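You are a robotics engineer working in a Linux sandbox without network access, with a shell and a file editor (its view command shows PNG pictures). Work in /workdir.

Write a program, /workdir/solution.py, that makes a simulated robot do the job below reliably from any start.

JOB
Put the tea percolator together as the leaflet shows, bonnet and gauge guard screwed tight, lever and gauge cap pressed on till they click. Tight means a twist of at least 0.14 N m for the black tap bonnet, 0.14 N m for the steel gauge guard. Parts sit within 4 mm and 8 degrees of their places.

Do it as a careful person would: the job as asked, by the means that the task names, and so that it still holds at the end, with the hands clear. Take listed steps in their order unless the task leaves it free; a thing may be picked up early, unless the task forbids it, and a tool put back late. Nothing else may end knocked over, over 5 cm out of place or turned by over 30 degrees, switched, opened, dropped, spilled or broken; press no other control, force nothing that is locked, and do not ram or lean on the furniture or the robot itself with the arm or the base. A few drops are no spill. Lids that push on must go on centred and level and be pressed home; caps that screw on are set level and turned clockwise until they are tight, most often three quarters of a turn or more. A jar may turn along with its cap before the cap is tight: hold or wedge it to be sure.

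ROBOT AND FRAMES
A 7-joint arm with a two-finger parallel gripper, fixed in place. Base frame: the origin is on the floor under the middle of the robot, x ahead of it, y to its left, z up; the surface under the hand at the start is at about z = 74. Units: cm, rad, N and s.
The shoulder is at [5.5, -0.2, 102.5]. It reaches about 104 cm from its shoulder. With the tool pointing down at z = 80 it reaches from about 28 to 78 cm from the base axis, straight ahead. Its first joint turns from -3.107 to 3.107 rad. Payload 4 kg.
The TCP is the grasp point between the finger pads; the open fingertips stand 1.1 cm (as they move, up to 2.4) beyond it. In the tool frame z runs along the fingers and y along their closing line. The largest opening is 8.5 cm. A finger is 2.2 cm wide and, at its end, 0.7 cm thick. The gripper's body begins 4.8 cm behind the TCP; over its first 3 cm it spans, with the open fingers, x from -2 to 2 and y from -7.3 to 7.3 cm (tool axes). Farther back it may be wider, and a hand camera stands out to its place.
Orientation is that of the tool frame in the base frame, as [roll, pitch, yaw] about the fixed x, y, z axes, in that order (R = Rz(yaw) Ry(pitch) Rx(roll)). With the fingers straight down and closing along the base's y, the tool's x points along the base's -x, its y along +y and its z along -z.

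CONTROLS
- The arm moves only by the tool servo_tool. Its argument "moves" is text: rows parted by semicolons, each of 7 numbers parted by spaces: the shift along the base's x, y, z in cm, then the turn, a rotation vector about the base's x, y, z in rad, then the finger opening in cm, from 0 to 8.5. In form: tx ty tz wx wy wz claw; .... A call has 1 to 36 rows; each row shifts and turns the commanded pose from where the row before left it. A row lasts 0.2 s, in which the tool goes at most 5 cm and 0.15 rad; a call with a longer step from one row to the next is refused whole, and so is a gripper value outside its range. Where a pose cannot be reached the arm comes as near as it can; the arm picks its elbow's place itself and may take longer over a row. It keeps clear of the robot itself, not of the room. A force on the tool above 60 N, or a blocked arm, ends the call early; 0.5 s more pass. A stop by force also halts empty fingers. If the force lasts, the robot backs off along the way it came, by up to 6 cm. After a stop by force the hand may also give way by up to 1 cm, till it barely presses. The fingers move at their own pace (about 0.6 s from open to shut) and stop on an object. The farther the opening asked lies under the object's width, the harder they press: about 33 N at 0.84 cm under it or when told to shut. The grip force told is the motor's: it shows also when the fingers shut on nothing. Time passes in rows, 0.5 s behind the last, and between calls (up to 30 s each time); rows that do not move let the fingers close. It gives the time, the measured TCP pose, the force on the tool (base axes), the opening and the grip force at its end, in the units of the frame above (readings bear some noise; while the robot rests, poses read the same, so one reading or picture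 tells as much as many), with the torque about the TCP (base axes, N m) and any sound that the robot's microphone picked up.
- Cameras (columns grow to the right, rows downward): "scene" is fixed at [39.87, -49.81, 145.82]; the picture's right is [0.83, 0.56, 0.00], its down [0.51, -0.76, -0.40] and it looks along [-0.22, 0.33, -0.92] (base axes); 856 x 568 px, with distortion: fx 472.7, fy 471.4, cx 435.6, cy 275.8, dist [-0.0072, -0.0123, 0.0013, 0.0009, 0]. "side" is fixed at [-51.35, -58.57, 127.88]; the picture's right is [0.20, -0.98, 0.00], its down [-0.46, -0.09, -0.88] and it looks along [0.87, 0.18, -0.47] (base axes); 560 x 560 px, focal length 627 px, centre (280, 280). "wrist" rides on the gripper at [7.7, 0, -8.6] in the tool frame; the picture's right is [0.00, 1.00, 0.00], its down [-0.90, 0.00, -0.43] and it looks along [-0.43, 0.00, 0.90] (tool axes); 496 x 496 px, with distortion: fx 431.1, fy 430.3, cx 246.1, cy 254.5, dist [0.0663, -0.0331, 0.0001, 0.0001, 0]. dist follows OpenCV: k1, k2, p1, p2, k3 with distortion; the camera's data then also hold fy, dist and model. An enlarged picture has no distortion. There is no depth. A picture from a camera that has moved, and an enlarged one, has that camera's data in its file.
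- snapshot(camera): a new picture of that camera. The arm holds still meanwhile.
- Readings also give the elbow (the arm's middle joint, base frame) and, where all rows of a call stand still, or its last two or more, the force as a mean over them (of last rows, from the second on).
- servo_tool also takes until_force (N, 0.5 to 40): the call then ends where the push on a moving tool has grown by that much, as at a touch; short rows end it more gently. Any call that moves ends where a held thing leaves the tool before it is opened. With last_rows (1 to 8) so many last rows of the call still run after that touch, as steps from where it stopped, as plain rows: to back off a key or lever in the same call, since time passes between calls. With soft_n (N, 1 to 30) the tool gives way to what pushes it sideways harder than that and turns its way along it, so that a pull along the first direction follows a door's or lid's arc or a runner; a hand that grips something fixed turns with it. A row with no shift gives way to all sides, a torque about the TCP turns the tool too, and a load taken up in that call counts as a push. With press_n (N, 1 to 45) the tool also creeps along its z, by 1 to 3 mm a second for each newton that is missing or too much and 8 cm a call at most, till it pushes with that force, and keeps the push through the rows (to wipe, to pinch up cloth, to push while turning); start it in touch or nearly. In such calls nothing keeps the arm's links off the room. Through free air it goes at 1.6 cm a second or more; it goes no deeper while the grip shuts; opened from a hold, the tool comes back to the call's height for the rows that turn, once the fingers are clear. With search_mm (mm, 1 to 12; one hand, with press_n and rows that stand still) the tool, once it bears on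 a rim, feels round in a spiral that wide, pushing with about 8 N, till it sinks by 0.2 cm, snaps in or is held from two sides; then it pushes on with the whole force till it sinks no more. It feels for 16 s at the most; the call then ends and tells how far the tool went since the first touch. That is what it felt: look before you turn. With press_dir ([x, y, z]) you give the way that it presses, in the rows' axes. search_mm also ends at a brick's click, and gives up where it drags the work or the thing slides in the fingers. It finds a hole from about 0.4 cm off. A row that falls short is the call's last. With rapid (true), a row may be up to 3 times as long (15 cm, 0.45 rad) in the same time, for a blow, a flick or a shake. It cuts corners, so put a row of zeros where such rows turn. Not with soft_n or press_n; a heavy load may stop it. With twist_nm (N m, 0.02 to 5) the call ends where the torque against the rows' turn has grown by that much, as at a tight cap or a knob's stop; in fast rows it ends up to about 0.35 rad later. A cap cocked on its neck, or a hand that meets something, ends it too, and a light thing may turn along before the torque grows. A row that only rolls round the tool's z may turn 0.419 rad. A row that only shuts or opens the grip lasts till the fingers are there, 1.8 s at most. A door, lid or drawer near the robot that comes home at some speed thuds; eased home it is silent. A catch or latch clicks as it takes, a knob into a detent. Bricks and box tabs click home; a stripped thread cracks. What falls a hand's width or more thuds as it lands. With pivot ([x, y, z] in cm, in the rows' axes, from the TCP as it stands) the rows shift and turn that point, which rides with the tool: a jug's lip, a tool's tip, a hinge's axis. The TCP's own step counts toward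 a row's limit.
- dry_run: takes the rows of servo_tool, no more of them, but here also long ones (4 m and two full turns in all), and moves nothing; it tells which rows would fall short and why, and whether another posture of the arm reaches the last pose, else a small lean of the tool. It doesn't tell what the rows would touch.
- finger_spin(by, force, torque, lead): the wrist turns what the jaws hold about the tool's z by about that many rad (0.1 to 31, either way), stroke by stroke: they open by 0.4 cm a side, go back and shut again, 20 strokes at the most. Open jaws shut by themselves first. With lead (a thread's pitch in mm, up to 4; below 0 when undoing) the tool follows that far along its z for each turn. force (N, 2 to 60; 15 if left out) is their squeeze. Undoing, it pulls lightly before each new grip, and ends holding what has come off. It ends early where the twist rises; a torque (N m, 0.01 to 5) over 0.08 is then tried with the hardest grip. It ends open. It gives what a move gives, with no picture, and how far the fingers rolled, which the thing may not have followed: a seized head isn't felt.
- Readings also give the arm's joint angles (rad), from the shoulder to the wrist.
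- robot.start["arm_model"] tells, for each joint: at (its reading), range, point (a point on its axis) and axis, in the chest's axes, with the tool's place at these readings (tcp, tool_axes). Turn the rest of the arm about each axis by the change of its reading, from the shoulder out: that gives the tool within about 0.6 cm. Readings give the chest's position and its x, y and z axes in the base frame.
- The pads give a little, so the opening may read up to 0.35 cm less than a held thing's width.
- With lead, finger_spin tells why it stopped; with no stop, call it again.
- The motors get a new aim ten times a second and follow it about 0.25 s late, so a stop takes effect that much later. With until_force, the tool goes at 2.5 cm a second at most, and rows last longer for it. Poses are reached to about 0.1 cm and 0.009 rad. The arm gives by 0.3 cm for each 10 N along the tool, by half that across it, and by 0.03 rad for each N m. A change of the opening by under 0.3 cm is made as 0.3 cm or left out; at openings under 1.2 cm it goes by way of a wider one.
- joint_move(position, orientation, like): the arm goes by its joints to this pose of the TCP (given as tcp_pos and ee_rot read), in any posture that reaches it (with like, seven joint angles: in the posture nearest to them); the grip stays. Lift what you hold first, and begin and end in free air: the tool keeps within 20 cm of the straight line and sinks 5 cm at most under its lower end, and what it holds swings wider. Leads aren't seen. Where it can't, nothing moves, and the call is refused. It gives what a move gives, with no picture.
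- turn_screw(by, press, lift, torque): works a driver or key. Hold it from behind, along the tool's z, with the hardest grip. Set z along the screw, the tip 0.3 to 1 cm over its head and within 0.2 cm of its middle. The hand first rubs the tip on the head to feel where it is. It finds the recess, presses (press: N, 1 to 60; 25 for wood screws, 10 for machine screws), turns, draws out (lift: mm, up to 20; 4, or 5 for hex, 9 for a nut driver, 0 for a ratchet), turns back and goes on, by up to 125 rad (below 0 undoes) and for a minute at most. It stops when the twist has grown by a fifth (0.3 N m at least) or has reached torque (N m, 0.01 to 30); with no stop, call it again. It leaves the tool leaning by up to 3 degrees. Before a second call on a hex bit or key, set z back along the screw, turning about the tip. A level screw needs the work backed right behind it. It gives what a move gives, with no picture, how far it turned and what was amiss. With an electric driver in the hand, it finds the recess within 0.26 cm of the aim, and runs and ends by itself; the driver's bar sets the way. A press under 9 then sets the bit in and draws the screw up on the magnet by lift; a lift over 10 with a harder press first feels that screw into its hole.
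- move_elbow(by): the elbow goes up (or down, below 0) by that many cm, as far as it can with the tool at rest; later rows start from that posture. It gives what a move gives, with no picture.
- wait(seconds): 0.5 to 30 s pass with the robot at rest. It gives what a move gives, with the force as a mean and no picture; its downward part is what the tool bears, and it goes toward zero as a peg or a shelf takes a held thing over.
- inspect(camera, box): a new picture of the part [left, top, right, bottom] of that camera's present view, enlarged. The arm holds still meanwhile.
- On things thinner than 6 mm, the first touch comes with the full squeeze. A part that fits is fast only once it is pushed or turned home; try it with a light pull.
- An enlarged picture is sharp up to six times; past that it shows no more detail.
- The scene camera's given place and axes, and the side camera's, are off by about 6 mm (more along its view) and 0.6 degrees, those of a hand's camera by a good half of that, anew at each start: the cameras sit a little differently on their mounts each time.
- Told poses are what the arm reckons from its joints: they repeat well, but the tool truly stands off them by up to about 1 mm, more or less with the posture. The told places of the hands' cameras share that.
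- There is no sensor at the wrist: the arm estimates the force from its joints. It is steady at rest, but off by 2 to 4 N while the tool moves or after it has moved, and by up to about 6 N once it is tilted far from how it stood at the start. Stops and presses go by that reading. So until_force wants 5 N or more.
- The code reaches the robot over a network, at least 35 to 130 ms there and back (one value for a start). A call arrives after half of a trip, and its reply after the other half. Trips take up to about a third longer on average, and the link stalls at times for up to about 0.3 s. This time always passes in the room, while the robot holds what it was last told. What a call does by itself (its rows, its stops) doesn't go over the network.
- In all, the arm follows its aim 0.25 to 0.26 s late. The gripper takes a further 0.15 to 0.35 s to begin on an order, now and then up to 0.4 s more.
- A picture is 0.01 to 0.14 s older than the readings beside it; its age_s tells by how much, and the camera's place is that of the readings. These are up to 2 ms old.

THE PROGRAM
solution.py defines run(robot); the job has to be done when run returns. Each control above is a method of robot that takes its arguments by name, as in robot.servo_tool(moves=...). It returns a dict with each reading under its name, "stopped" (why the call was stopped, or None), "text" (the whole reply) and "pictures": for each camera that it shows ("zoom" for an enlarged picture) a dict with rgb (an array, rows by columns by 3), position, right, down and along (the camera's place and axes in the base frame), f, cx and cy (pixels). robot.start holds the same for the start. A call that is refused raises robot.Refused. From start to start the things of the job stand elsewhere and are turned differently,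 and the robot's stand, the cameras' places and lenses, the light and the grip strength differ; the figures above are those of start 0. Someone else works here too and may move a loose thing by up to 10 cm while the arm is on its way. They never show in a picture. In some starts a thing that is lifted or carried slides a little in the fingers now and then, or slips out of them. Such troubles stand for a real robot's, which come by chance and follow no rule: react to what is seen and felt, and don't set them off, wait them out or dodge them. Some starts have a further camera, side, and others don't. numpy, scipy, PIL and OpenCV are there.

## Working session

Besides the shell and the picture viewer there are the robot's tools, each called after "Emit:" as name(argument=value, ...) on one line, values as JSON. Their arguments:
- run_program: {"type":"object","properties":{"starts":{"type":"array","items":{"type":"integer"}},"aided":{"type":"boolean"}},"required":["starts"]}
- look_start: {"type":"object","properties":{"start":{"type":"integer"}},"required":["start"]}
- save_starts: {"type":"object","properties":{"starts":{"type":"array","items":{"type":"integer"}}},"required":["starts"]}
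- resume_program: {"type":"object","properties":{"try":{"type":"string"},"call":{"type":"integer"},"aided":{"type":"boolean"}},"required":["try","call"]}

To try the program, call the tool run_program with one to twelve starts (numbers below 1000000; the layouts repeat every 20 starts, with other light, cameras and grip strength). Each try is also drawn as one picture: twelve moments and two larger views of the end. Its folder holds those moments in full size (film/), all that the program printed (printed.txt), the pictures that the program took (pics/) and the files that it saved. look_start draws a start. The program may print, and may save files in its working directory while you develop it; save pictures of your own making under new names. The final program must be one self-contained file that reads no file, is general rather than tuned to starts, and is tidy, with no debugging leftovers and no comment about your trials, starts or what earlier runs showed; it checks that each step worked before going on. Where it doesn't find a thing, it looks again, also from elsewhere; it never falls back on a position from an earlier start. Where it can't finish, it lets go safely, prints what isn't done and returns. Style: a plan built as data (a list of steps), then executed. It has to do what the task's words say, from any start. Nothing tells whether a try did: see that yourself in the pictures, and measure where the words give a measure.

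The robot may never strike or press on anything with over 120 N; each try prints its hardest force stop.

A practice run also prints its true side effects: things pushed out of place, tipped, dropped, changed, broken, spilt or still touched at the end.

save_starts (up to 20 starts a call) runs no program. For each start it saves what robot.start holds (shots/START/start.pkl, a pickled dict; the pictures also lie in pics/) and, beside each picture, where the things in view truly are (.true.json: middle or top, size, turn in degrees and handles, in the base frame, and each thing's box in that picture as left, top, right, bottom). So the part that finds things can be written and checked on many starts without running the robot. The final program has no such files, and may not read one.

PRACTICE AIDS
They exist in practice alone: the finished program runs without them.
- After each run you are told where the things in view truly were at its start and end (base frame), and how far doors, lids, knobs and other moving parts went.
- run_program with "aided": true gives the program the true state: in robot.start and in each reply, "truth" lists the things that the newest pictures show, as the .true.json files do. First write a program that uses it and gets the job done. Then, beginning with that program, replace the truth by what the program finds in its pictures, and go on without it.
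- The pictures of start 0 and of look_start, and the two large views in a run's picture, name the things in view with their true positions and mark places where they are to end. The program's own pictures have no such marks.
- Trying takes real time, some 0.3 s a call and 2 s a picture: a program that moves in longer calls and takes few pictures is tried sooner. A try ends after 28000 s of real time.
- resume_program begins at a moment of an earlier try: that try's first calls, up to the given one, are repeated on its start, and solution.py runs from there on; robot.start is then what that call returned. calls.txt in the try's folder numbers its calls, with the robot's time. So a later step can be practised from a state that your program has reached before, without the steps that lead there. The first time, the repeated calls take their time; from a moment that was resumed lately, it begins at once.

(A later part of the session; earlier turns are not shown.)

```bash
cd /workdir; cat > solution.py <<'E'
def run(robot):
    print(robot.start['truth'] if 'truth' in robot.start else None)
    r=robot.inspect(camera='scene', box=[280,60,485,220])
    print(r['text']); print({k:v for k,v in r['pictures']['zoom'].items() if k!='rgb'}, r['pictures']['zoom']['rgb'].shape)
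    for box in ([283,85,383,155],[378,80,478,150],[290,140,390,215],[385,135,485,205]):
        robot.inspect(camera='scene', box=box)
E
python3 -c "
import pickle,json,numpy as np
for i in range(20):
    T={};trays=[]
    for c in ('scene','wrist','side'):
        for t in json.load(open(f'shots/{i}/pics/000_{c}.true.json'))['things']:
            T[t['name']]=t
            if 'tray' in t['name'] and t['centre'] not in [x['centre'] for x in trays]: trays.append(t)
    p=T['tea percolator']; a=np.radians(p['yaw']+90); R=np.array([[np.cos(a),np.sin(a)],[-np.sin(a),np.cos(a)]])
    print(i,p['centre'][:2],p['yaw'],' | '.join('%s %.1f %.1f %d'%(k.split()[-1],*(R@(np.array(t['centre'][:2])-p['centre'][:2])),t['yaw']-p['yaw']) for k,t in sorted(T.items()) if 'tray' not in k and k!='tea percolator'), [(np.round(R@(np.array(t['centre'][:2])-p['centre'][:2]),1).tolist(),t['yaw']-p['yaw']) for t in trays])
"
```

```text
0 [30.8, -31.8] -135.0 bonnet 14.6 -25.5 1 | cap -1.6 -38.5 1 | plunger -10.0 -19.5 1 | tube -10.0 -25.5 1 | pan 4.5 -22.7 1 | seal 15.1 -38.3 1 | lid -3.5 30.1 0 | lever 14.8 -32.0 1 | cover 13.9 23.1 0 | guard -1.8 -31.8 1 | stem -9.4 -36.6 1 | basket 13.9 37.1 0 | cup 14.8 -18.0 1 [([2.6, -28.2], 1.0)]
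1 [39.5, 9.0] -90.0 bonnet 14.5 -25.5 0 | cap -2.0 -38.2 0 | plunger -10.0 -19.0 0 | tube -10.0 -25.0 0 | pan 4.5 -22.5 0 | seal 14.7 -38.3 0 | lid -4.5 28.0 0 | lever 14.7 -32.0 0 | cover 13.0 21.0 0 | guard -2.0 -31.5 0 | stem -9.7 -36.0 0 | basket 13.0 35.0 0 | cup 15.0 -18.0 0 [([2.5, 28.0], 0.0)]
2 [38.6, -40.4] -132.0 bonnet 11.8 -25.8 -3 | cap -5.4 -37.7 -3 | plunger -12.3 -18.1 -3 | tube -12.6 -24.1 -3 | pan 1.9 -22.3 -3 | seal 11.3 -38.7 -3 | lid -4.1 31.6 -2 | lever 11.7 -32.4 -3 | cover 14.2 23.8 157 | guard -5.0 -31.0 -3 | stem -13.0 -35.1 -3 | basket 14.4 39.2 183 | cup 12.7 -18.4 -3 [([-0.3, -27.7], -3.0)]
3 [30.7, -39.2] -135.0 bonnet 14.6 -25.5 0 | cap -1.9 -38.1 0 | plunger -9.9 -19.0 0 | tube -10.0 -25.0 0 | pan 4.6 -22.4 0 | seal 14.8 -38.3 0 | lid -4.5 28.1 0 | lever 14.8 -32.0 0 | cover 14.4 18.6 160 | guard -1.9 -31.5 0 | stem -9.6 -35.9 0 | basket 14.9 37.1 11 | cup 15.1 -18.0 0 [([2.6, -27.9], 0.0), ([2.5, 28.0], 0.0)]
4 [34.4, -42.7] -133.0 bonnet 13.6 -26.2 -2 | cap -3.3 -38.2 -2 | plunger -10.7 -18.7 -2 | tube -10.8 -24.7 -2 | pan 3.7 -22.8 -2 | seal 13.3 -38.9 -2 | lid -2.8 29.8 4 | lever 13.6 -32.6 -2 | cover 15.2 24.0 4 | guard -3.2 -31.5 -2 | stem -10.9 -35.8 -2 | basket 12.7 39.6 218 | cup 14.3 -18.6 -2 []
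5 [39.5, -1.0] -90.0 bonnet 14.9 -25.4 0 | cap -1.7 -38.0 0 | plunger -9.6 -18.8 0 | tube -9.6 -24.8 0 | pan 4.9 -22.3 0 | seal 15.0 -38.2 0 | lid -4.0 27.9 0 | lever 15.1 -31.9 0 | guard -1.6 -31.3 0 | stem -9.3 -35.8 0 | basket 13.5 34.9 0 | cup 15.4 -17.9 0 [([2.9, -27.8], 0.0)]
6 [39.5, -1.0] -90.0 bonnet 14.5 -25.5 0 | cap -2.0 -38.2 0 | plunger -10.0 -19.0 0 | tube -10.0 -25.0 0 | pan 4.5 -22.5 0 | leaflet 45.4 31.7 1 | seal 14.7 -38.3 0 | lid -4.2 27.2 0 | lever 14.7 -32.0 0 | cover 14.6 22.1 -60 | guard -2.0 -31.5 0 | stem -9.7 -36.0 0 | basket 13.3 34.4 0 | cup 15.0 -18.0 0 [([2.8, 27.3], 0.0)]
7 [29.0, -37.6] -138.0 bonnet 13.3 -24.7 3 | cap -2.6 -38.3 3 | plunger -11.6 -19.6 3 | tube -11.3 -25.5 3 | pan 3.1 -22.3 3 | seal 14.1 -37.5 3 | lid -8.5 28.9 4 | lever 13.7 -31.2 3 | cover 9.3 23.1 4 | guard -2.9 -31.6 3 | stem -10.4 -36.5 3 | basket 8.5 37.1 4 | cup 13.3 -17.2 3 [([-1.5, 29.4], 4.0)]
8 [27.2, -35.7] -135.0 bonnet 14.6 -24.8 0 | cap -1.8 -37.6 0 | plunger -9.9 -18.5 0 | tube -9.9 -24.5 0 | pan 4.6 -21.8 0 | seal 14.9 -37.7 0 | lid -4.5 28.0 0 | lever 14.9 -31.3 0 | cover 13.0 21.1 0 | guard -1.8 -31.0 0 | stem -9.5 -35.5 0 | basket 10.9 35.6 292 | cup 15.1 -17.3 0 [([2.5, 28.0], 0.0)]
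9 [30.7, -32.1] -135.0 bonnet 14.9 -25.2 3 | cap -0.8 -38.8 3 | plunger -10.0 -20.2 3 | tube -9.6 -26.2 3 | pan 4.7 -22.8 3 | seal 15.9 -38.0 3 | lid -3.5 30.5 0 | lever 15.6 -31.7 3 | cover 13.9 23.4 0 | guard -1.2 -32.2 3 | stem -8.6 -37.2 3 | basket 12.9 40.0 51 | cup 15.0 -17.7 3 [([3.1, -28.4], 3.0)]
10 [37.8, -25.1] -135.0 bonnet 14.8 -25.3 1 | cap -1.4 -38.3 1 | plunger -9.8 -19.3 1 | tube -9.7 -25.4 1 | pan 4.7 -22.6 1 | seal 15.3 -38.1 1 | lid -3.9 28.8 3 | lever 15.1 -31.8 1 | cover 13.4 20.9 226 | guard -1.6 -31.7 1 | stem -9.2 -36.3 1 | basket 9.7 35.4 183 | cup 15.1 -17.8 1 [([2.9, -28.1], 1.0)]
11 [34.3, -28.6] -135.0 bonnet 14.5 -25.5 0 | cap -2.0 -38.2 0 | plunger -10.0 -19.0 0 | tube -10.0 -25.0 0 | pan 4.5 -22.5 0 | seal 14.7 -38.3 0 | lid -4.5 28.0 0 | lever 14.8 -32.0 0 | cover 14.1 24.5 267 | guard -2.0 -31.5 0 | stem -9.7 -36.0 0 | basket 11.2 37.5 147 | cup 15.1 -18.0 0 [([2.5, -28.0], 0.0), ([2.5, 28.0], 0.0)]
12 [40.4, -0.7] -92.0 bonnet 14.5 -25.3 2 | cap -1.6 -38.6 2 | plunger -10.2 -19.7 2 | tube -10.0 -25.7 2 | pan 4.4 -22.7 2 | seal 15.1 -38.1 2 | lid -5.5 29.1 8 | lever 14.9 -31.8 2 | cover 12.8 24.8 8 | guard -1.8 -31.9 2 | stem -9.3 -36.6 2 | basket 10.8 38.6 8 | cup 14.7 -17.8 2 [([1.3, 30.2], 8.0)]
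13 [36.0, -37.0] -132.0 bonnet 11.0 -26.4 -3 | cap -6.1 -38.2 -3 | plunger -13.1 -18.6 -3 | tube -13.5 -24.6 -3 | pan 1.2 -22.9 -3 | seal 10.5 -39.2 -3 | lid -5.2 28.0 -3 | lever 10.9 -32.9 -3 | cover 11.8 19.4 -18 | guard -5.8 -31.6 -3 | stem -13.7 -35.6 -3 | basket 10.9 36.7 170 | cup 11.9 -18.9 -3 [([1.9, 27.7], -3.0)]
14 [42.7, -0.7] -89.0 bonnet 10.8 -26.0 -1 | cap -5.9 -38.4 -1 | plunger -13.5 -19.1 -1 | tube -13.6 -25.1 -1 | pan 0.9 -22.8 -1 | seal 10.8 -38.8 -1 | lid -7.0 27.6 1 | lever 10.9 -32.5 -1 | cover 12.0 20.2 -60 | guard -5.8 -31.7 -1 | stem -13.5 -36.1 -1 | basket 10.4 34.9 1 | cup 11.5 -18.5 -1 []
15 [30.7, -32.1] -135.0 bonnet 14.6 -26.3 -2 | cap -2.2 -38.5 -2 | plunger -9.8 -19.1 -2 | tube -9.8 -25.1 -2 | pan 4.7 -23.1 -2 | seal 14.5 -39.1 -2 | lid -4.3 28.2 3 | lever 14.6 -32.7 -2 | cover 13.6 22.1 3 | guard -2.1 -31.8 -2 | stem -9.9 -36.1 -2 | basket 11.2 38.0 295 | cup 15.3 -18.8 -2 [([2.7, 28.6], 3.0)]
16 [38.6, -33.6] -136.0 bonnet 13.4 -24.7 1 | cap -2.9 -37.8 1 | plunger -11.3 -18.7 1 | tube -11.1 -24.7 1 | pan 3.4 -22.0 1 | seal 13.8 -37.5 1 | lid -6.5 30.6 -3 | lever 13.7 -31.3 1 | cover 10.6 22.8 -3 | guard -3.0 -31.0 1 | stem -10.6 -35.8 1 | basket 11.3 36.9 -3 | cup 13.7 -17.3 1 [([1.4, -27.5], 1.0)]
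17 [39.5, -6.0] -90.0 bonnet 14.5 -25.5 0 | cap -2.0 -38.2 0 | plunger -10.0 -19.0 0 | tube -10.0 -25.0 0 | pan 4.5 -22.5 0 | seal 14.7 -38.3 0 | lid -3.8 29.1 6 | lever 14.7 -32.0 0 | cover 14.4 24.2 6 | guard -2.0 -31.5 0 | stem -9.7 -36.0 0 | basket 10.6 39.5 45 | cup 15.0 -18.0 0 [([3.2, 29.9], 6.0)]
18 [39.5, -11.0] -90.0 bonnet 14.7 -24.7 2 | cap -1.2 -38.1 2 | plunger -10.0 -19.2 2 | tube -9.8 -25.2 2 | pan 4.6 -22.1 2 | leaflet 46.7 32.6 -1 | seal 15.4 -37.5 2 | lid -4.1 30.7 -1 | lever 15.2 -31.2 2 | cover 13.3 23.4 -1 | guard -1.5 -31.4 2 | stem -9.0 -36.2 2 | basket 13.5 37.4 -1 | cup 14.9 -17.2 2 [([2.9, 30.6], -1.0)]
19 [41.3, 9.2] -90.0 bonnet 12.7 -25.7 0 | cap -3.8 -38.4 0 | plunger -11.8 -19.2 0 | tube -11.8 -25.2 0 | pan 2.7 -22.7 0 | seal 12.9 -38.5 0 | lid -6.2 29.3 6 | lever 12.9 -32.2 0 | cover 11.4 23.3 60 | guard -3.8 -31.7 0 | stem -11.5 -36.2 0 | basket 9.9 36.9 26 | cup 13.2 -18.2 0 [([0.7, -28.2], 0.0)]
```

Emit:
run_program(starts=[1], aided=true)

```text
start 1: the program ran to its end; ended at 0 s after 5 calls; force stops 0; side effects: none; picture: runs/002_start1/film.png
truly, at the start (base frame, cm): tea percolator middle [39.5, 9.0, 85.2], turned -90.0 degrees; white valve cup middle [54.5, -9.0, 75.9], turned -90.0 degrees; brass plunger middle [29.5, -10.0, 77.2], turned -90.0 degrees; orange gauge seal middle [54.2, -29.3, 75.2], turned -90.0 degrees; clear gauge tube middle [29.5, -16.0, 78.7], turned -90.0 degrees; steel riser stem middle [29.8, -27.0, 80.8], turned -90.0 degrees; steel tea basket middle [52.5, 44.0, 76.4], turned -90.0 degrees; steel basket cover middle [52.5, 30.0, 75.7], turned -90.0 degrees; percolator lid middle [35.0, 37.0, 76.8], turned -90.0 degrees; grey drip pan middle [44.0, -13.5, 75.4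], turned -90.0 degrees; black tap bonnet middle [54.0, -16.5, 75.8], turned -90.0 degrees; red tap lever middle [54.2, -23.0, 77.5], turned -90.0 degrees; steel gauge guard middle [37.5, -22.5, 78.9], turned -90.0 degrees; blue gauge cap middle [37.5, -29.2, 75.9], turned -90.0 degrees; teal parts tray middle [42.0, 37.0, 74.7], turned -90.0 degrees
truly, at the end (base frame, cm): tea percolator middle [39.5, 9.0, 85.2], turned -90.0 degrees; white valve cup middle [54.5, -9.0, 75.9], turned -90.0 degrees; brass plunger middle [29.5, -10.0, 77.2], turned -90.0 degrees; orange gauge seal middle [54.2, -29.3, 75.2], turned -90.0 degrees; clear gauge tube middle [29.5, -16.0, 78.7], turned -90.0 degrees; steel riser stem middle [29.8, -27.0, 80.8], turned -90.0 degrees; steel tea basket middle [52.5, 44.0, 76.4], turned -90.0 degrees; steel basket cover middle [52.5, 30.0, 75.7], turned -90.0 degrees; percolator lid middle [35.0, 37.0, 76.8], turned -90.0 degrees; grey drip pan middle [44.0, -13.5, 75.4], turned -90.0 degrees; black tap bonnet middle [54.0, -16.5, 75.8], turned -90.0 degrees; red tap lever middle [54.2, -23.0, 77.5], turned -90.0 degrees; steel gauge guard middle [37.5, -22.5, 78.9], turned -90.0 degrees; blue gauge cap middle [37.5, -29.2, 75.9], turned -90.0 degrees; teal parts tray middle [42.0, 37.0, 74.7], turned -90.0 degrees
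[{'name': 'tea percolator', 'centre': [39.5, 9.0, 85.2], 'size': [21.9, 29.3, 22.5], 'yaw': -90.0, 'tilt': 0, 'foot_top_z': [74.0, 96.5]}, {'name': 'white valve cup', 'centre': [54.5, -9.0, 75.9], 'size': [1.9, 1.9, 3.0], 'yaw': -90.0, 'tilt': 0, 'foot_top_z': [74.4, 77.4]}, {'name': 'brass plunger', 'centre': [29.5, -10.0, 77.2], 'size': [1.2, 1.2, 5.6], 'yaw': -90.0, 'tilt': 0, 'foot_top_z': [74.4, 80.0]}, {'name': 'orange gauge seal', 'centre': [54.2, -29.3, 75.2], 'size': [1.2, 1.2, 1.6], 'yaw': -90.0, 'tilt': 0, 'foot_top_z': [74.4, 76.0]}, {'name': 'clear gauge tube', 'centre': [29.5, -16.0, 78.7], 'size': [1.2, 1.2, 8.6], 'yaw': -90.0, 'tilt': 0, 'foot_top_z': [74.4, 83.0]}, {'name': 'steel riser stem', 'centre': [29.8, -27.0, 80.8], 'size': [4.8, 4.8, 12.8], 'yaw': -90.0, 'tilt': 0, 'foot_top_z': [74.4, 87.2]}, {'name': 'steel tea basket', 'centre': [52.5, 44.0, 76.4], 'size': [9.1, 9.1, 4.0], 'yaw': -90.0, 'tilt': 0, 'foot_top_z': [74.4, 78.4]}, {'name': 'steel basket cover', 'centre': [52.5, 30.0, 75.7], 'size': [9.4, 9.4, 2.6], 'yaw': -90.0, 'tilt': 0, 'foot_top_z': [74.4, 77.0]}, {'name': 'percolator lid', 'centre': [35.0, 37.0, 76.8], 'size': [15.6, 15.6, 4.9], 'yaw': -90.0, 'tilt': 0, 'foot_top_z': [74.4, 79.3]}, {'name': 'grey drip pan', 'centre': [44.0, -13.5, 75.4], 'size': [11.0, 5.6, 2.0], 'yaw': -90.0, 'tilt': 0, 'foot_top_z': [74.4, 76.4]}, {'name': 'black tap bonnet', 'centre': [54.0, -16.5, 75.8], 'size': [4.0, 4.0, 2.8], 'yaw': -90.0, 'tilt': 0, 'foot_top_z': [74.4, 77.2]}, {'name': 'red tap lever', 'centre': [54.2, -23.0, 77.5], 'size': [2.5, 2.3, 6.2], 'yaw': -90.0, 'tilt': 0, 'foot_top_z': [74.4, 80.6]}, {'name': 'steel gauge guard', 'centre': [37.5, -22.5, 78.9], 'size': [3.0, 3.0, 9.0], 'yaw': -90.0, 'tilt': 0, 'foot_top_z': [74.4, 83.4]}, {'name':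 'blue gauge cap', 'centre': [37.5, -29.2, 75.9], 'size': [2.8, 2.8, 3.1], 'yaw': -90.0, 'tilt': 0, 'foot_top_z': [74.4, 77.5]}, {'name': 'teal parts tray', 'centre': [42.0, 37.0, 74.7], 'size': [29.0, 35.0, 1.4], 'yaw': -90.0, 'tilt': 0, 'foot_top_z': [74.0, 75.4]}]
3.50 times; it has an f, cx and cy of its own
{'position': array([  5.32,  49.91, 145.87]), 'right': array([-0.2567, -0.9665,  0.    ]), 'down': array([-0.794 ,  0.2109, -0.5702]), 'along': array([ 0.5511, -0.1464, -0.8215]), 'f': 1338.4, 'cx': 616.0, 'cy': 764.1, 'age_s': 0.084} (569, 856, 3)
```

```bash
cd /workdir; ls -R runs/002_start1; cat runs/002_start1/calls.txt
```

```text
runs/002_start1:
calls.txt
film
film.png
pics
printed.txt
solution.py

runs/002_start1/film:
00_0s.png
01_0s.png
02_0s.png
03_0s.png
04_0s.png
05_0s.png
06_0s.png
07_0s.png
08_0s.png
09_0s.png
10_0s.png
11_0s.png

runs/002_start1/pics:
000_scene.json
000_scene.png
000_side.json
000_side.png
000_wrist.json
000_wrist.png
001_zoom.json
001_zoom.png
002_zoom.json
002_zoom.png
003_zoom.json
003_zoom.png
004_zoom.json
004_zoom.png
005_zoom.json
005_zoom.png
1 0.1 s inspect
2 0.2 s inspect
3 0.3 s inspect
4 0.3 s inspect
5 0.4 s inspect
```

View /workdir/runs/002_start1/pics/001_zoom.png

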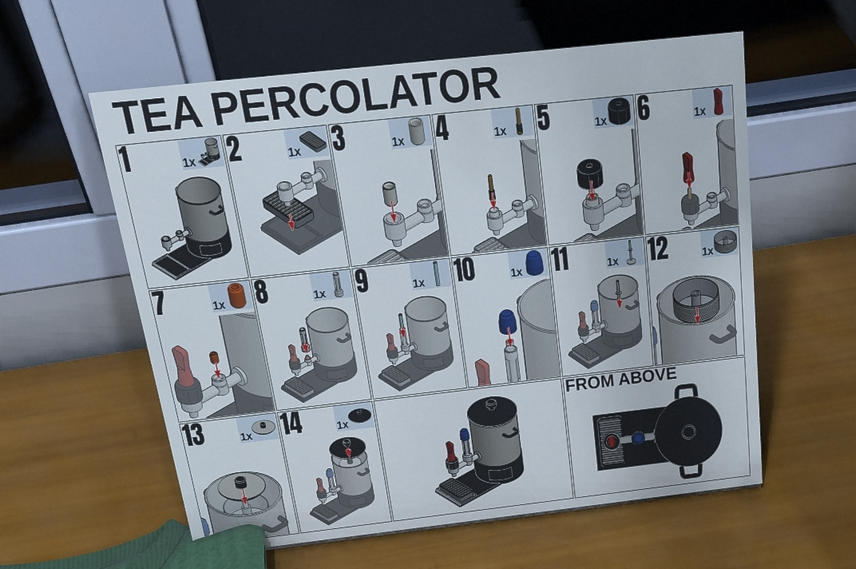

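View /workdir/runs/002_start1/pics/002_zoom.png

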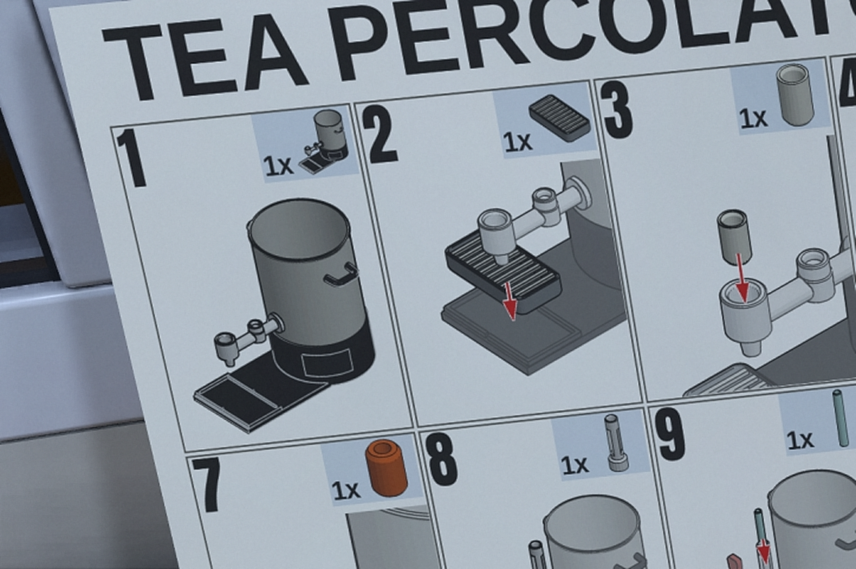

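View /workdir/runs/002_start1/pics/003_zoom.png

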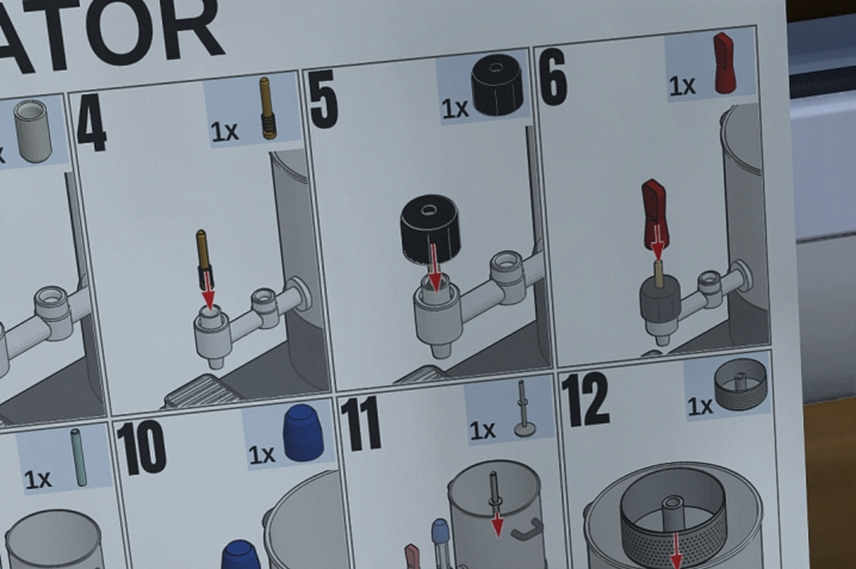

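View /workdir/runs/002_start1/pics/004_zoom.png

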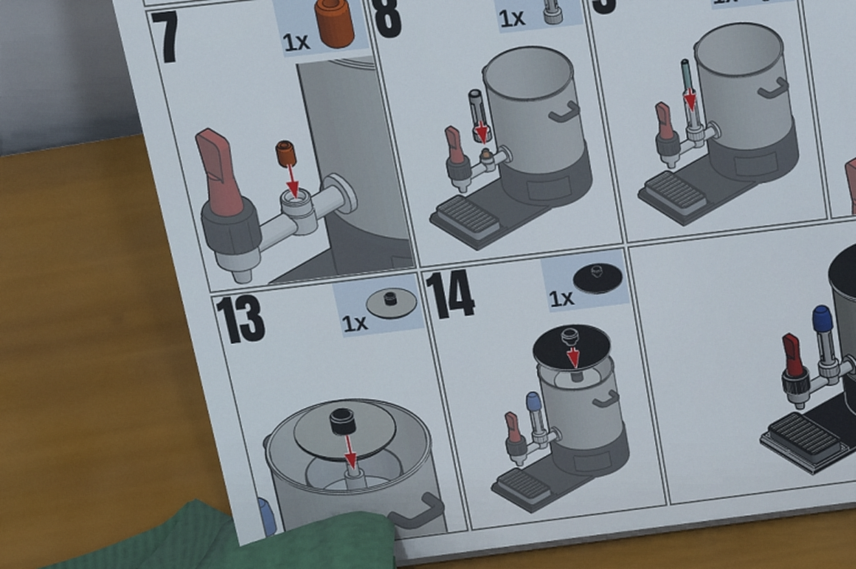

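View /workdir/runs/002_start1/pics/005_zoom.png

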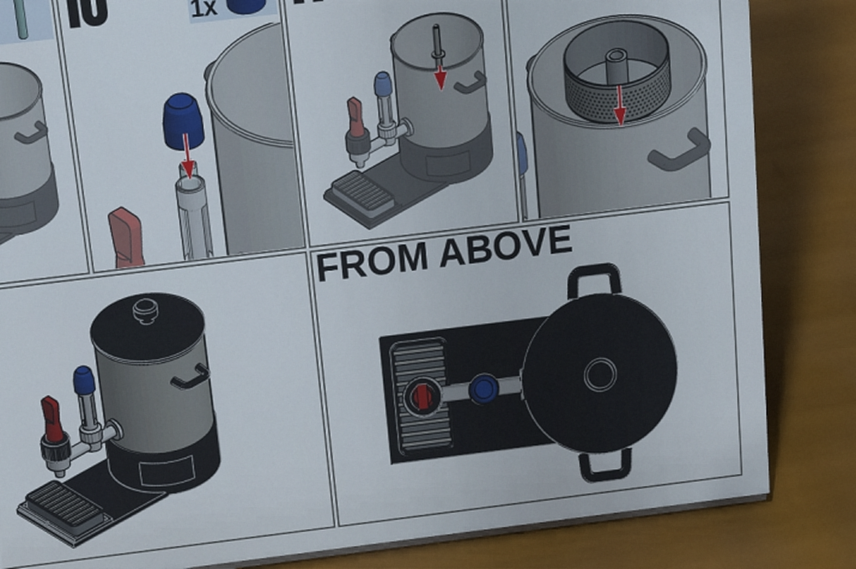

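View /workdir/runs/002_start1/film.png

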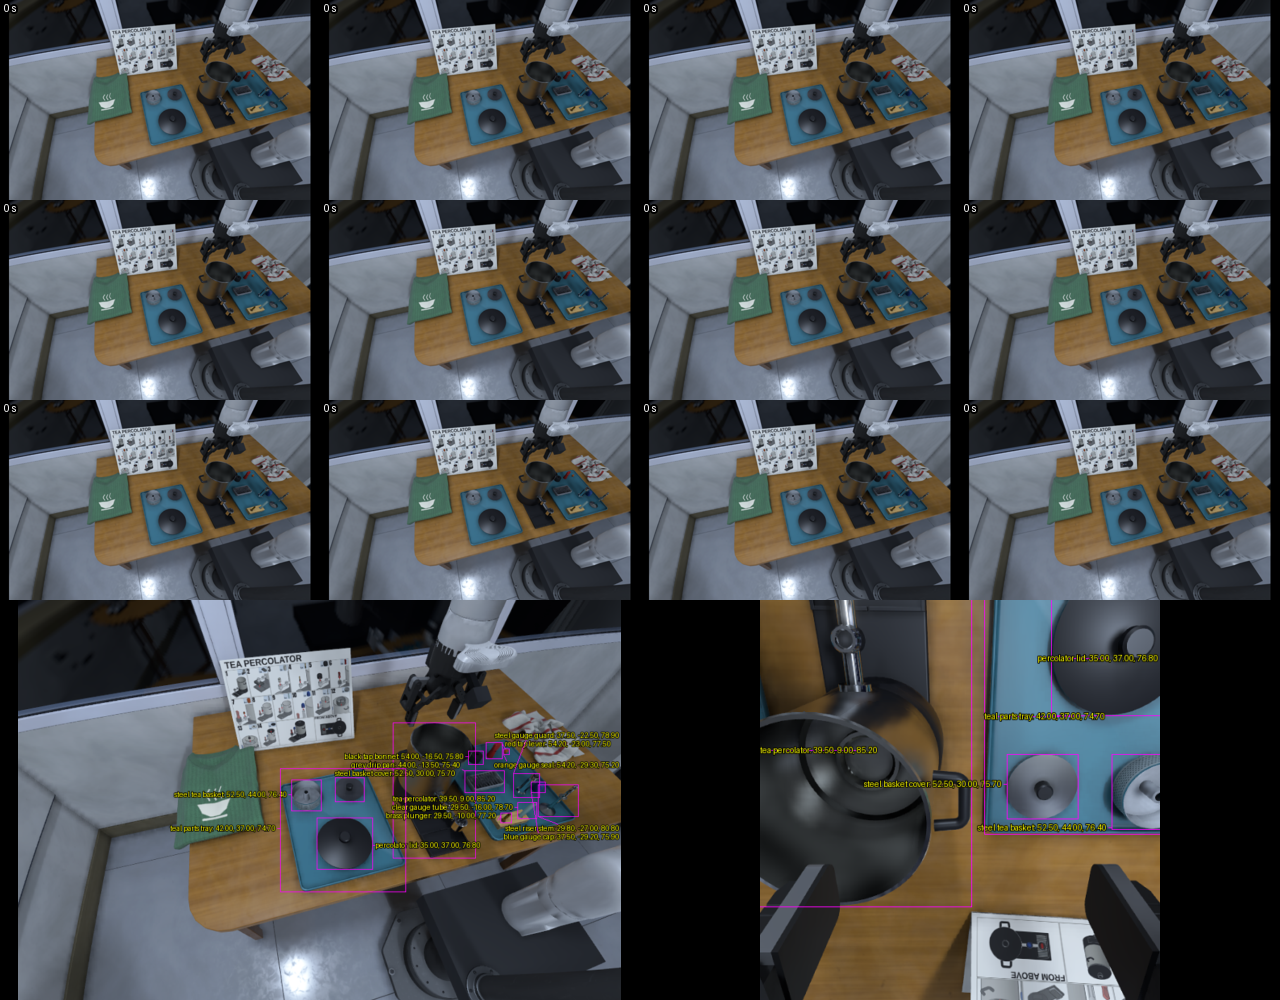

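```bash
mkdir -p /workdir/dev; cd /workdir; cat > dev/lib0.py <<'E'
import numpy as np, time, pickle
from scipy.spatial.transform import Rotation as Rot
def Rz(a): return Rot.from_rotvec([0,0,a]).as_matrix()
def Ry(a): return Rot.from_rotvec([0,a,0]).as_matrix()
def Rx(a): return Rot.from_rotvec([a,0,0]).as_matrix()
DOWN=np.diag([-1.,1,-1])
class Arm:
    def __init__(s,robot):
        s.robot=robot; s.take(robot.start); s.w=8.5
    def take(s,r):
        if 'tcp_pos' in r:
            s.p=np.array(r['tcp_pos']); s.R=Rot.from_euler('xyz',r['ee_rot']).as_matrix(); s.last=r
        return r
    def rows(s,p,R,w,v=4.0,om=0.14):
        d=np.array(p)-s.p; rv=Rot.from_matrix(R@s.R.T).as_rotvec()
        n=int(max(1,np.ceil(np.linalg.norm(d)/v),np.ceil(np.linalg.norm(rv)/om)))
        return [[*(d/n),*(rv/n),w]]*n
    def send(s,rows,**k):
        for i in range(0,len(rows),36):
            r=s.take(s.robot.servo_tool(moves='; '.join(' '.join('%.4f'%x for x in row) for row in rows[i:i+36]),**k))
            if r['stopped']: print('STOP',r['stopped']); break
        return r
    def go(s,p,R=None,w=None,v=4.0,**k):
        R=s.R if R is None else R
        if w is not None: s.w=w
        r=s.send(s.rows(p,R,s.w,v),**k)
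        print('go',np.round(p,2),'err',np.round(s.p-p,2),np.round(Rot.from_matrix(s.R@R.T).as_rotvec(),3),'F',r['contact_force'],'w',r['width'],r['gripper_force'],'q',r['joint angles'],'t',r['clock'])
        return r
def proj(c,P):
    d=np.asarray(P,float)-c['position']; z=d@c['along']; x=d@c['right']/z; y=d@c['down']/z
    if 'dist' in c:
        k1,k2,p1,p2,k3=c['dist']; r2=x*x+y*y; g=1+k1*r2+k2*r2*r2+k3*r2**3
        x,y=x*g+2*p1*x*y+p2*(r2+2*x*x),y*g+p1*(r2+2*y*y)+2*p2*x*y
    return np.stack([c['f']*x+c['cx'],c.get('fy',c['f'])*y+c['cy']],-1)
E
cat dev/lib0.py > solution.py; cat >> solution.py <<'E'
def run(robot):
    a=Arm(robot)
    t=time.time()
    r=a.go([30,9,108],DOWN)
    print(time.time()-t, r['text'], r.keys(), list(r['pictures']))
    t=time.time()
    r=robot.snapshot(camera='wrist')
    print(time.time()-t, r['text'], r.keys(), list(r['pictures']))
    t=time.time()
    r=robot.inspect(camera='wrist',box=[150,100,350,300])
    print(time.time()-t, r['text'], r.keys(), list(r['pictures']),{k:v for k,v in r['pictures']['zoom'].items() if k!='rgb'},r['pictures']['zoom']['rgb'].shape)
    r=a.go([28,9,100],DOWN)
    r=robot.snapshot(camera='wrist')
    r=a.go([28,9,95],DOWN)
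    r=robot.snapshot(camera='wrist')
    r=robot.dry_run(moves='0 0 -8 0 0 0 8.5; -3 0 0 0 0 0 8.5; -3 0 0 0 0 0 8.5;  -3 0 0 0 0 0 8.5')
    print(r['text'],r.keys())
    r=a.go([28,9,95],DOWN,w=0)
    r=robot.snapshot(camera='wrist')
    r=a.go([28,9,95],DOWN,w=3)
    r=robot.snapshot(camera='wrist')
    for i in range(3):
        r=a.go([28,9,95],DOWN,w=3)
    for i in range(3):
        r=a.send([[0,0,0,0,0,0,3]]); print(r['tcp_pos'],r['ee_rot'])
    for i in range(5):
        r=a.send([[0.02,0,0,0,0,0,3]]); print(r['tcp_pos'],r['ee_rot'])
E
```

```text
(no output)
```

Emit:
run_program(starts=[1])

```text
start 1: the program ran to its end; ended at 16 s after 23 calls; force stops 0; side effects: none; picture: runs/003_start1/film.png
truly, at the start (base frame, cm): tea percolator middle [39.5, 9.0, 85.2], turned -90.0 degrees; white valve cup middle [54.5, -9.0, 75.9], turned -90.0 degrees; brass plunger middle [29.5, -10.0, 77.2], turned -90.0 degrees; orange gauge seal middle [54.2, -29.3, 75.2], turned -90.0 degrees; clear gauge tube middle [29.5, -16.0, 78.7], turned -90.0 degrees; steel riser stem middle [29.8, -27.0, 80.8], turned -90.0 degrees; steel tea basket middle [52.5, 44.0, 76.4], turned -90.0 degrees; steel basket cover middle [52.5, 30.0, 75.7], turned -90.0 degrees; percolator lid middle [35.0, 37.0, 76.8], turned -90.0 degrees; grey drip pan middle [44.0, -13.5, 75.4], turned -90.0 degrees; black tap bonnet middle [54.0, -16.5, 75.8], turned -90.0 degrees; red tap lever middle [54.2, -23.0, 77.5], turned -90.0 degrees; steel gauge guard middle [37.5, -22.5, 78.9], turned -90.0 degrees; blue gauge cap middle [37.5, -29.2, 75.9], turned -90.0 degrees; teal parts tray middle [42.0, 37.0, 74.7], turned -90.0 degrees
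truly, at the end (base frame, cm): tea percolator middle [39.5, 9.0, 85.2], turned -90.0 degrees; white valve cup middle [54.5, -9.0, 75.9], turned -90.0 degrees; brass plunger middle [29.5, -10.0, 77.2], turned -90.0 degrees; orange gauge seal middle [54.2, -29.3, 75.2], turned -90.0 degrees; clear gauge tube middle [29.5, -16.0, 78.7], turned -90.0 degrees; steel riser stem middle [29.8, -27.0, 80.8], turned -90.0 degrees; steel tea basket middle [52.5, 44.0, 76.4], turned -90.0 degrees; steel basket cover middle [52.5, 30.0, 75.7], turned -90.0 degrees; percolator lid middle [35.0, 37.0, 76.8], turned -90.0 degrees; grey drip pan middle [44.0, -13.5, 75.4], turned -90.0 degrees; black tap bonnet middle [54.0, -16.5, 75.8], turned -90.0 degrees; red tap lever middle [54.2, -23.0, 77.5], turned -90.0 degrees; steel gauge guard middle [37.5, -22.5, 78.9], turned -90.0 degrees; blue gauge cap middle [37.5, -29.2, 75.9], turned -90.0 degrees; teal parts tray middle [42.0, -19.0, 75.1], turned -90.0 degrees; teal parts tray middle [42.0, 37.0, 74.7], turned -90.0 degrees
st axes: [[1.0, 0.0, 0.0], [0.0, 1.0, 0.0], [0.0, 0.0, 1.0]] dict_keys(['stopped', 'text', 'clock', 'tcp_pos', 'ee_rot', 'contact_force', 'moment', 'width', 'gripper_force', 'joint angles', 'elbow', "joints allow a turn about the tool's z of", 'chest position', 'chest axes', 'pictures']) []
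0.5089972019195557 taken dict_keys(['stopped', 'text', 'taken', 'pictures']) ['wrist']
0.3823812007904053 2.49 times; it has an f, cx and cy of its own dict_keys(['stopped', 'text', '2.49 times; it has an f, cx and cy of its own', 'pictures']) ['zoom'] {'position': array([ 22.44,   9.12, 116.73]), 'right': array([0.0017, 1.    , 0.0021]), 'down': array([ 0.9015, -0.0025,  0.4327]), 'along': array([ 0.4327,  0.0012, -0.9015]), 'f': 1073.4, 'cx': 238.4, 'cy': 382.5, 'age_s': 0.022} (496, 496, 3)
go [ 28   9 100] err [-0.02  0.05 -0.08] [-0.002  0.007  0.001] F [1.2, 0.8, 1.4] w 8.51 0.0 q [-0.279, -0.112, -0.585, 2.103, -0.068, 1.14, 2.868] t 2.7
go [28  9 95] err [ 0.04 -0.01  0.05] [-0.004  0.004 -0.002] F [1.4, 1.4, 2.0] w 8.51 0.1 q [-0.253, -0.023, -0.616, 2.22, -0.014, 0.944, 2.786] t 3.9
would fall short: row 4 (row 4: joint 4 at its end (1 is at the shoulder); short by 2.4 cm and 0.0 rad; no clear posture reaches the last pose from here; it does with the tool turned by [-0.262, 0.0, 0.0] rad about the base axes) dict_keys(['stopped', 'text', 'would fall short', 'pictures'])
go [28  9 95] err [-0.01  0.04  0.  ] [ 0.    -0.002  0.002] F [1.1, 1.2, 0.0] w 0.0 35.2 q [-0.253, -0.03, -0.613, 2.227, -0.021, 0.937, 2.796] t 6.0
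go [28  9 95] err [-0.01  0.04  0.  ] [ 0.    -0.002  0.002] F [1.0, 1.1, -0.1] w 2.99 0.1 q [-0.253, -0.028, -0.613, 2.227, -0.021, 0.937, 2.796] t 7.4
go [28  9 95] err [ 0.06 -0.1  -0.01] [ 0.    -0.002  0.002] F [0.2, 1.4, -0.1] w 2.99 0.0 q [-0.257, -0.028, -0.611, 2.227, -0.019, 0.935, 2.801] t 8.2
go [28  9 95] err [-0.03  0.06 -0.02] [ 0.    -0.002  0.002] F [0.5, 1.0, 0.4] w 2.99 0.1 q [-0.253, -0.028, -0.613, 2.227, -0.021, 0.935, 2.796] t 9.0
go [28  9 95] err [-0.02  0.05 -0.01] [ 0.    -0.002  0.002] F [0.5, 1.0, 0.4] w 2.99 0.0 q [-0.253, -0.03, -0.613, 2.227, -0.021, 0.935, 2.796] t 9.8
[27.97, 9.05, 94.99] [-3.142, 0.002, -3.14]
[27.97, 9.05, 94.99] [-3.142, 0.002, -3.14]
[27.98, 9.05, 94.99] [-3.142, 0.002, -3.14]
[27.97, 9.05, 94.99] [-3.142, 0.002, -3.14]
[28.08, 9.0, 94.98] [-3.142, 0.002, -3.14]
[28.07, 9.01, 94.98] [-3.142, 0.002, -3.14]
[28.07, 9.01, 94.98] [-3.142, 0.002, -3.14]
[28.07, 9.01, 94.98] [-3.142, 0.002, -3.14]
```

```bash
cd /workdir; head -c 2500 runs/003_start1/printed.txt; ls runs/003_start1/pics; cat > dev/mont.py <<'E'
import sys
from PIL import Image, ImageDraw
def mont(files,out,cols=3,size=None):
    ims=[Image.open(f).convert('RGB') for f in files]
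    if size: ims=[i.resize((size,int(size*i.height/i.width)),Image.LANCZOS) for i in ims]
    w=max(i.width for i in ims); h=max(i.height for i in ims)
    cols=min(cols,len(ims))
    M=Image.new('RGB',(cols*w,((len(ims)+cols-1)//cols)*h))
    for k,(i,f) in enumerate(zip(ims,files)):
        M.paste(i,((k%cols)*w,(k//cols)*h)); ImageDraw.Draw(M).text(((k%cols)*w+3,(k//cols)*h+3),'/'.join(f.replace('/pics','').split('/')[-2:])[:-4],fill=(255,255,0))
    M.save(out)
if __name__=='__main__':
    mont(sys.argv[3:],'/workdir/pics/m.png',int(sys.argv[1]),int(sys.argv[2]) or None)
E
python3 dev/mont.py 3 0 $(ls runs/003_start1/pics/*.png | grep -v 000_)
```

```text
go [ 30   9 108] err [-0.01 -0.06  0.03] [ 0.004 -0.005 -0.002] F [0.8, 2.2, 1.0] w 8.51 0.0 q [-0.316, -0.145, -0.555, 1.855, -0.079, 1.403, 2.918] t 1.4
0.40313172340393066 clock: 1.4
tcp_pos: [29.99, 8.94, 108.03]
ee_rot: [3.138, 0.005, 3.14]
contact_force: [0.8, 2.2, 1.0]
moment: [-0.2, 0.24, -0.04]
width: 8.51
gripper_force: 0.0
joint angles: [-0.316, -0.145, -0.555, 1.855, -0.079, 1.403, 2.918]
elbow: [-0.32, 1.4, 144.1]
joints allow a turn about the tool's z of: [2.618, -0.175]
chest position: [0.01, -0.0, 102.49]
chest axes: [[1.0, 0.0, 0.0], [0.0, 1.0, 0.0], [0.0, 0.0, 1.0]] dict_keys(['stopped', 'text', 'clock', 'tcp_pos', 'ee_rot', 'contact_force', 'moment', 'width', 'gripper_force', 'joint angles', 'elbow', "joints allow a turn about the tool's z of", 'chest position', 'chest axes', 'pictures']) []
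0.5089972019195557 taken dict_keys(['stopped', 'text', 'taken', 'pictures']) ['wrist']
0.3823812007904053 2.49 times; it has an f, cx and cy of its own dict_keys(['stopped', 'text', '2.49 times; it has an f, cx and cy of its own', 'pictures']) ['zoom'] {'position': array([ 22.44,   9.12, 116.73]), 'right': array([0.0017, 1.    , 0.0021]), 'down': array([ 0.9015, -0.0025,  0.4327]), 'along': array([ 0.4327,  0.0012, -0.9015]), 'f': 1073.4, 'cx': 238.4, 'cy': 382.5, 'age_s': 0.022} (496, 496, 3)
go [ 28   9 100] err [-0.02  0.05 -0.08] [-0.002  0.007  0.001] F [1.2, 0.8, 1.4] w 8.51 0.0 q [-0.279, -0.112, -0.585, 2.103, -0.068, 1.14, 2.868] t 2.7
go [28  9 95] err [ 0.04 -0.01  0.05] [-0.004  0.004 -0.002] F [1.4, 1.4, 2.0] w 8.51 0.1 q [-0.253, -0.023, -0.616, 2.22, -0.014, 0.944, 2.786] t 3.9
would fall short: row 4 (row 4: joint 4 at its end (1 is at the shoulder); short by 2.4 cm and 0.0 rad; no clear posture reaches the last pose from here; it does with the tool turned by [-0.262, 0.0, 0.0] rad about the base axes) dict_keys(['stopped', 'text', 'would fall short', 'pictures'])
go [28  9 95] err [-0.01  0.04  0.  ] [ 0.    -0.002  0.002] F [1.1, 1.2, 0.0] w 0.0 35.2 q [-0.253, -0.03, -0.613, 2.227, -0.021, 0.937, 2.796] t 6.0
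go [28  9 95] err [-0.01  0.04  0.  ] [ 0.    -0.002  0.002] F [1.0, 1.1, -0.1] w 2.99 0.1 q [-0.253, -0.028, -0.613, 2.227, -0.021, 0.937, 2.796] t 7.4
go [28  9 95] err [ 0.06 -0.1  -0.01] [ 0.    -0.002  0.002] F [0.2, 1.4, -0.1] w 2.99 0.0 q [-0.257, -0.028, -0.611, 2.227, -0.019, 0.935, 2.801] t 8.2
go [28  9 95] err [-0.03  0.06 -0.02] [ 0.    -0.002  0.002] F [0.5, 1.0, 0.4] w 2.99 0.1 q [-0.253, -0.028, -0.613, 2.227, 000_scene.json
000_scene.png
000_side.json
000_side.png
000_wrist.json
000_wrist.png
002_wrist.json
002_wrist.png
003_zoom.json
003_zoom.png
005_wrist.json
005_wrist.png
007_wrist.json
007_wrist.png
011_wrist.json
011_wrist.png
013_wrist.json
013_wrist.png
```

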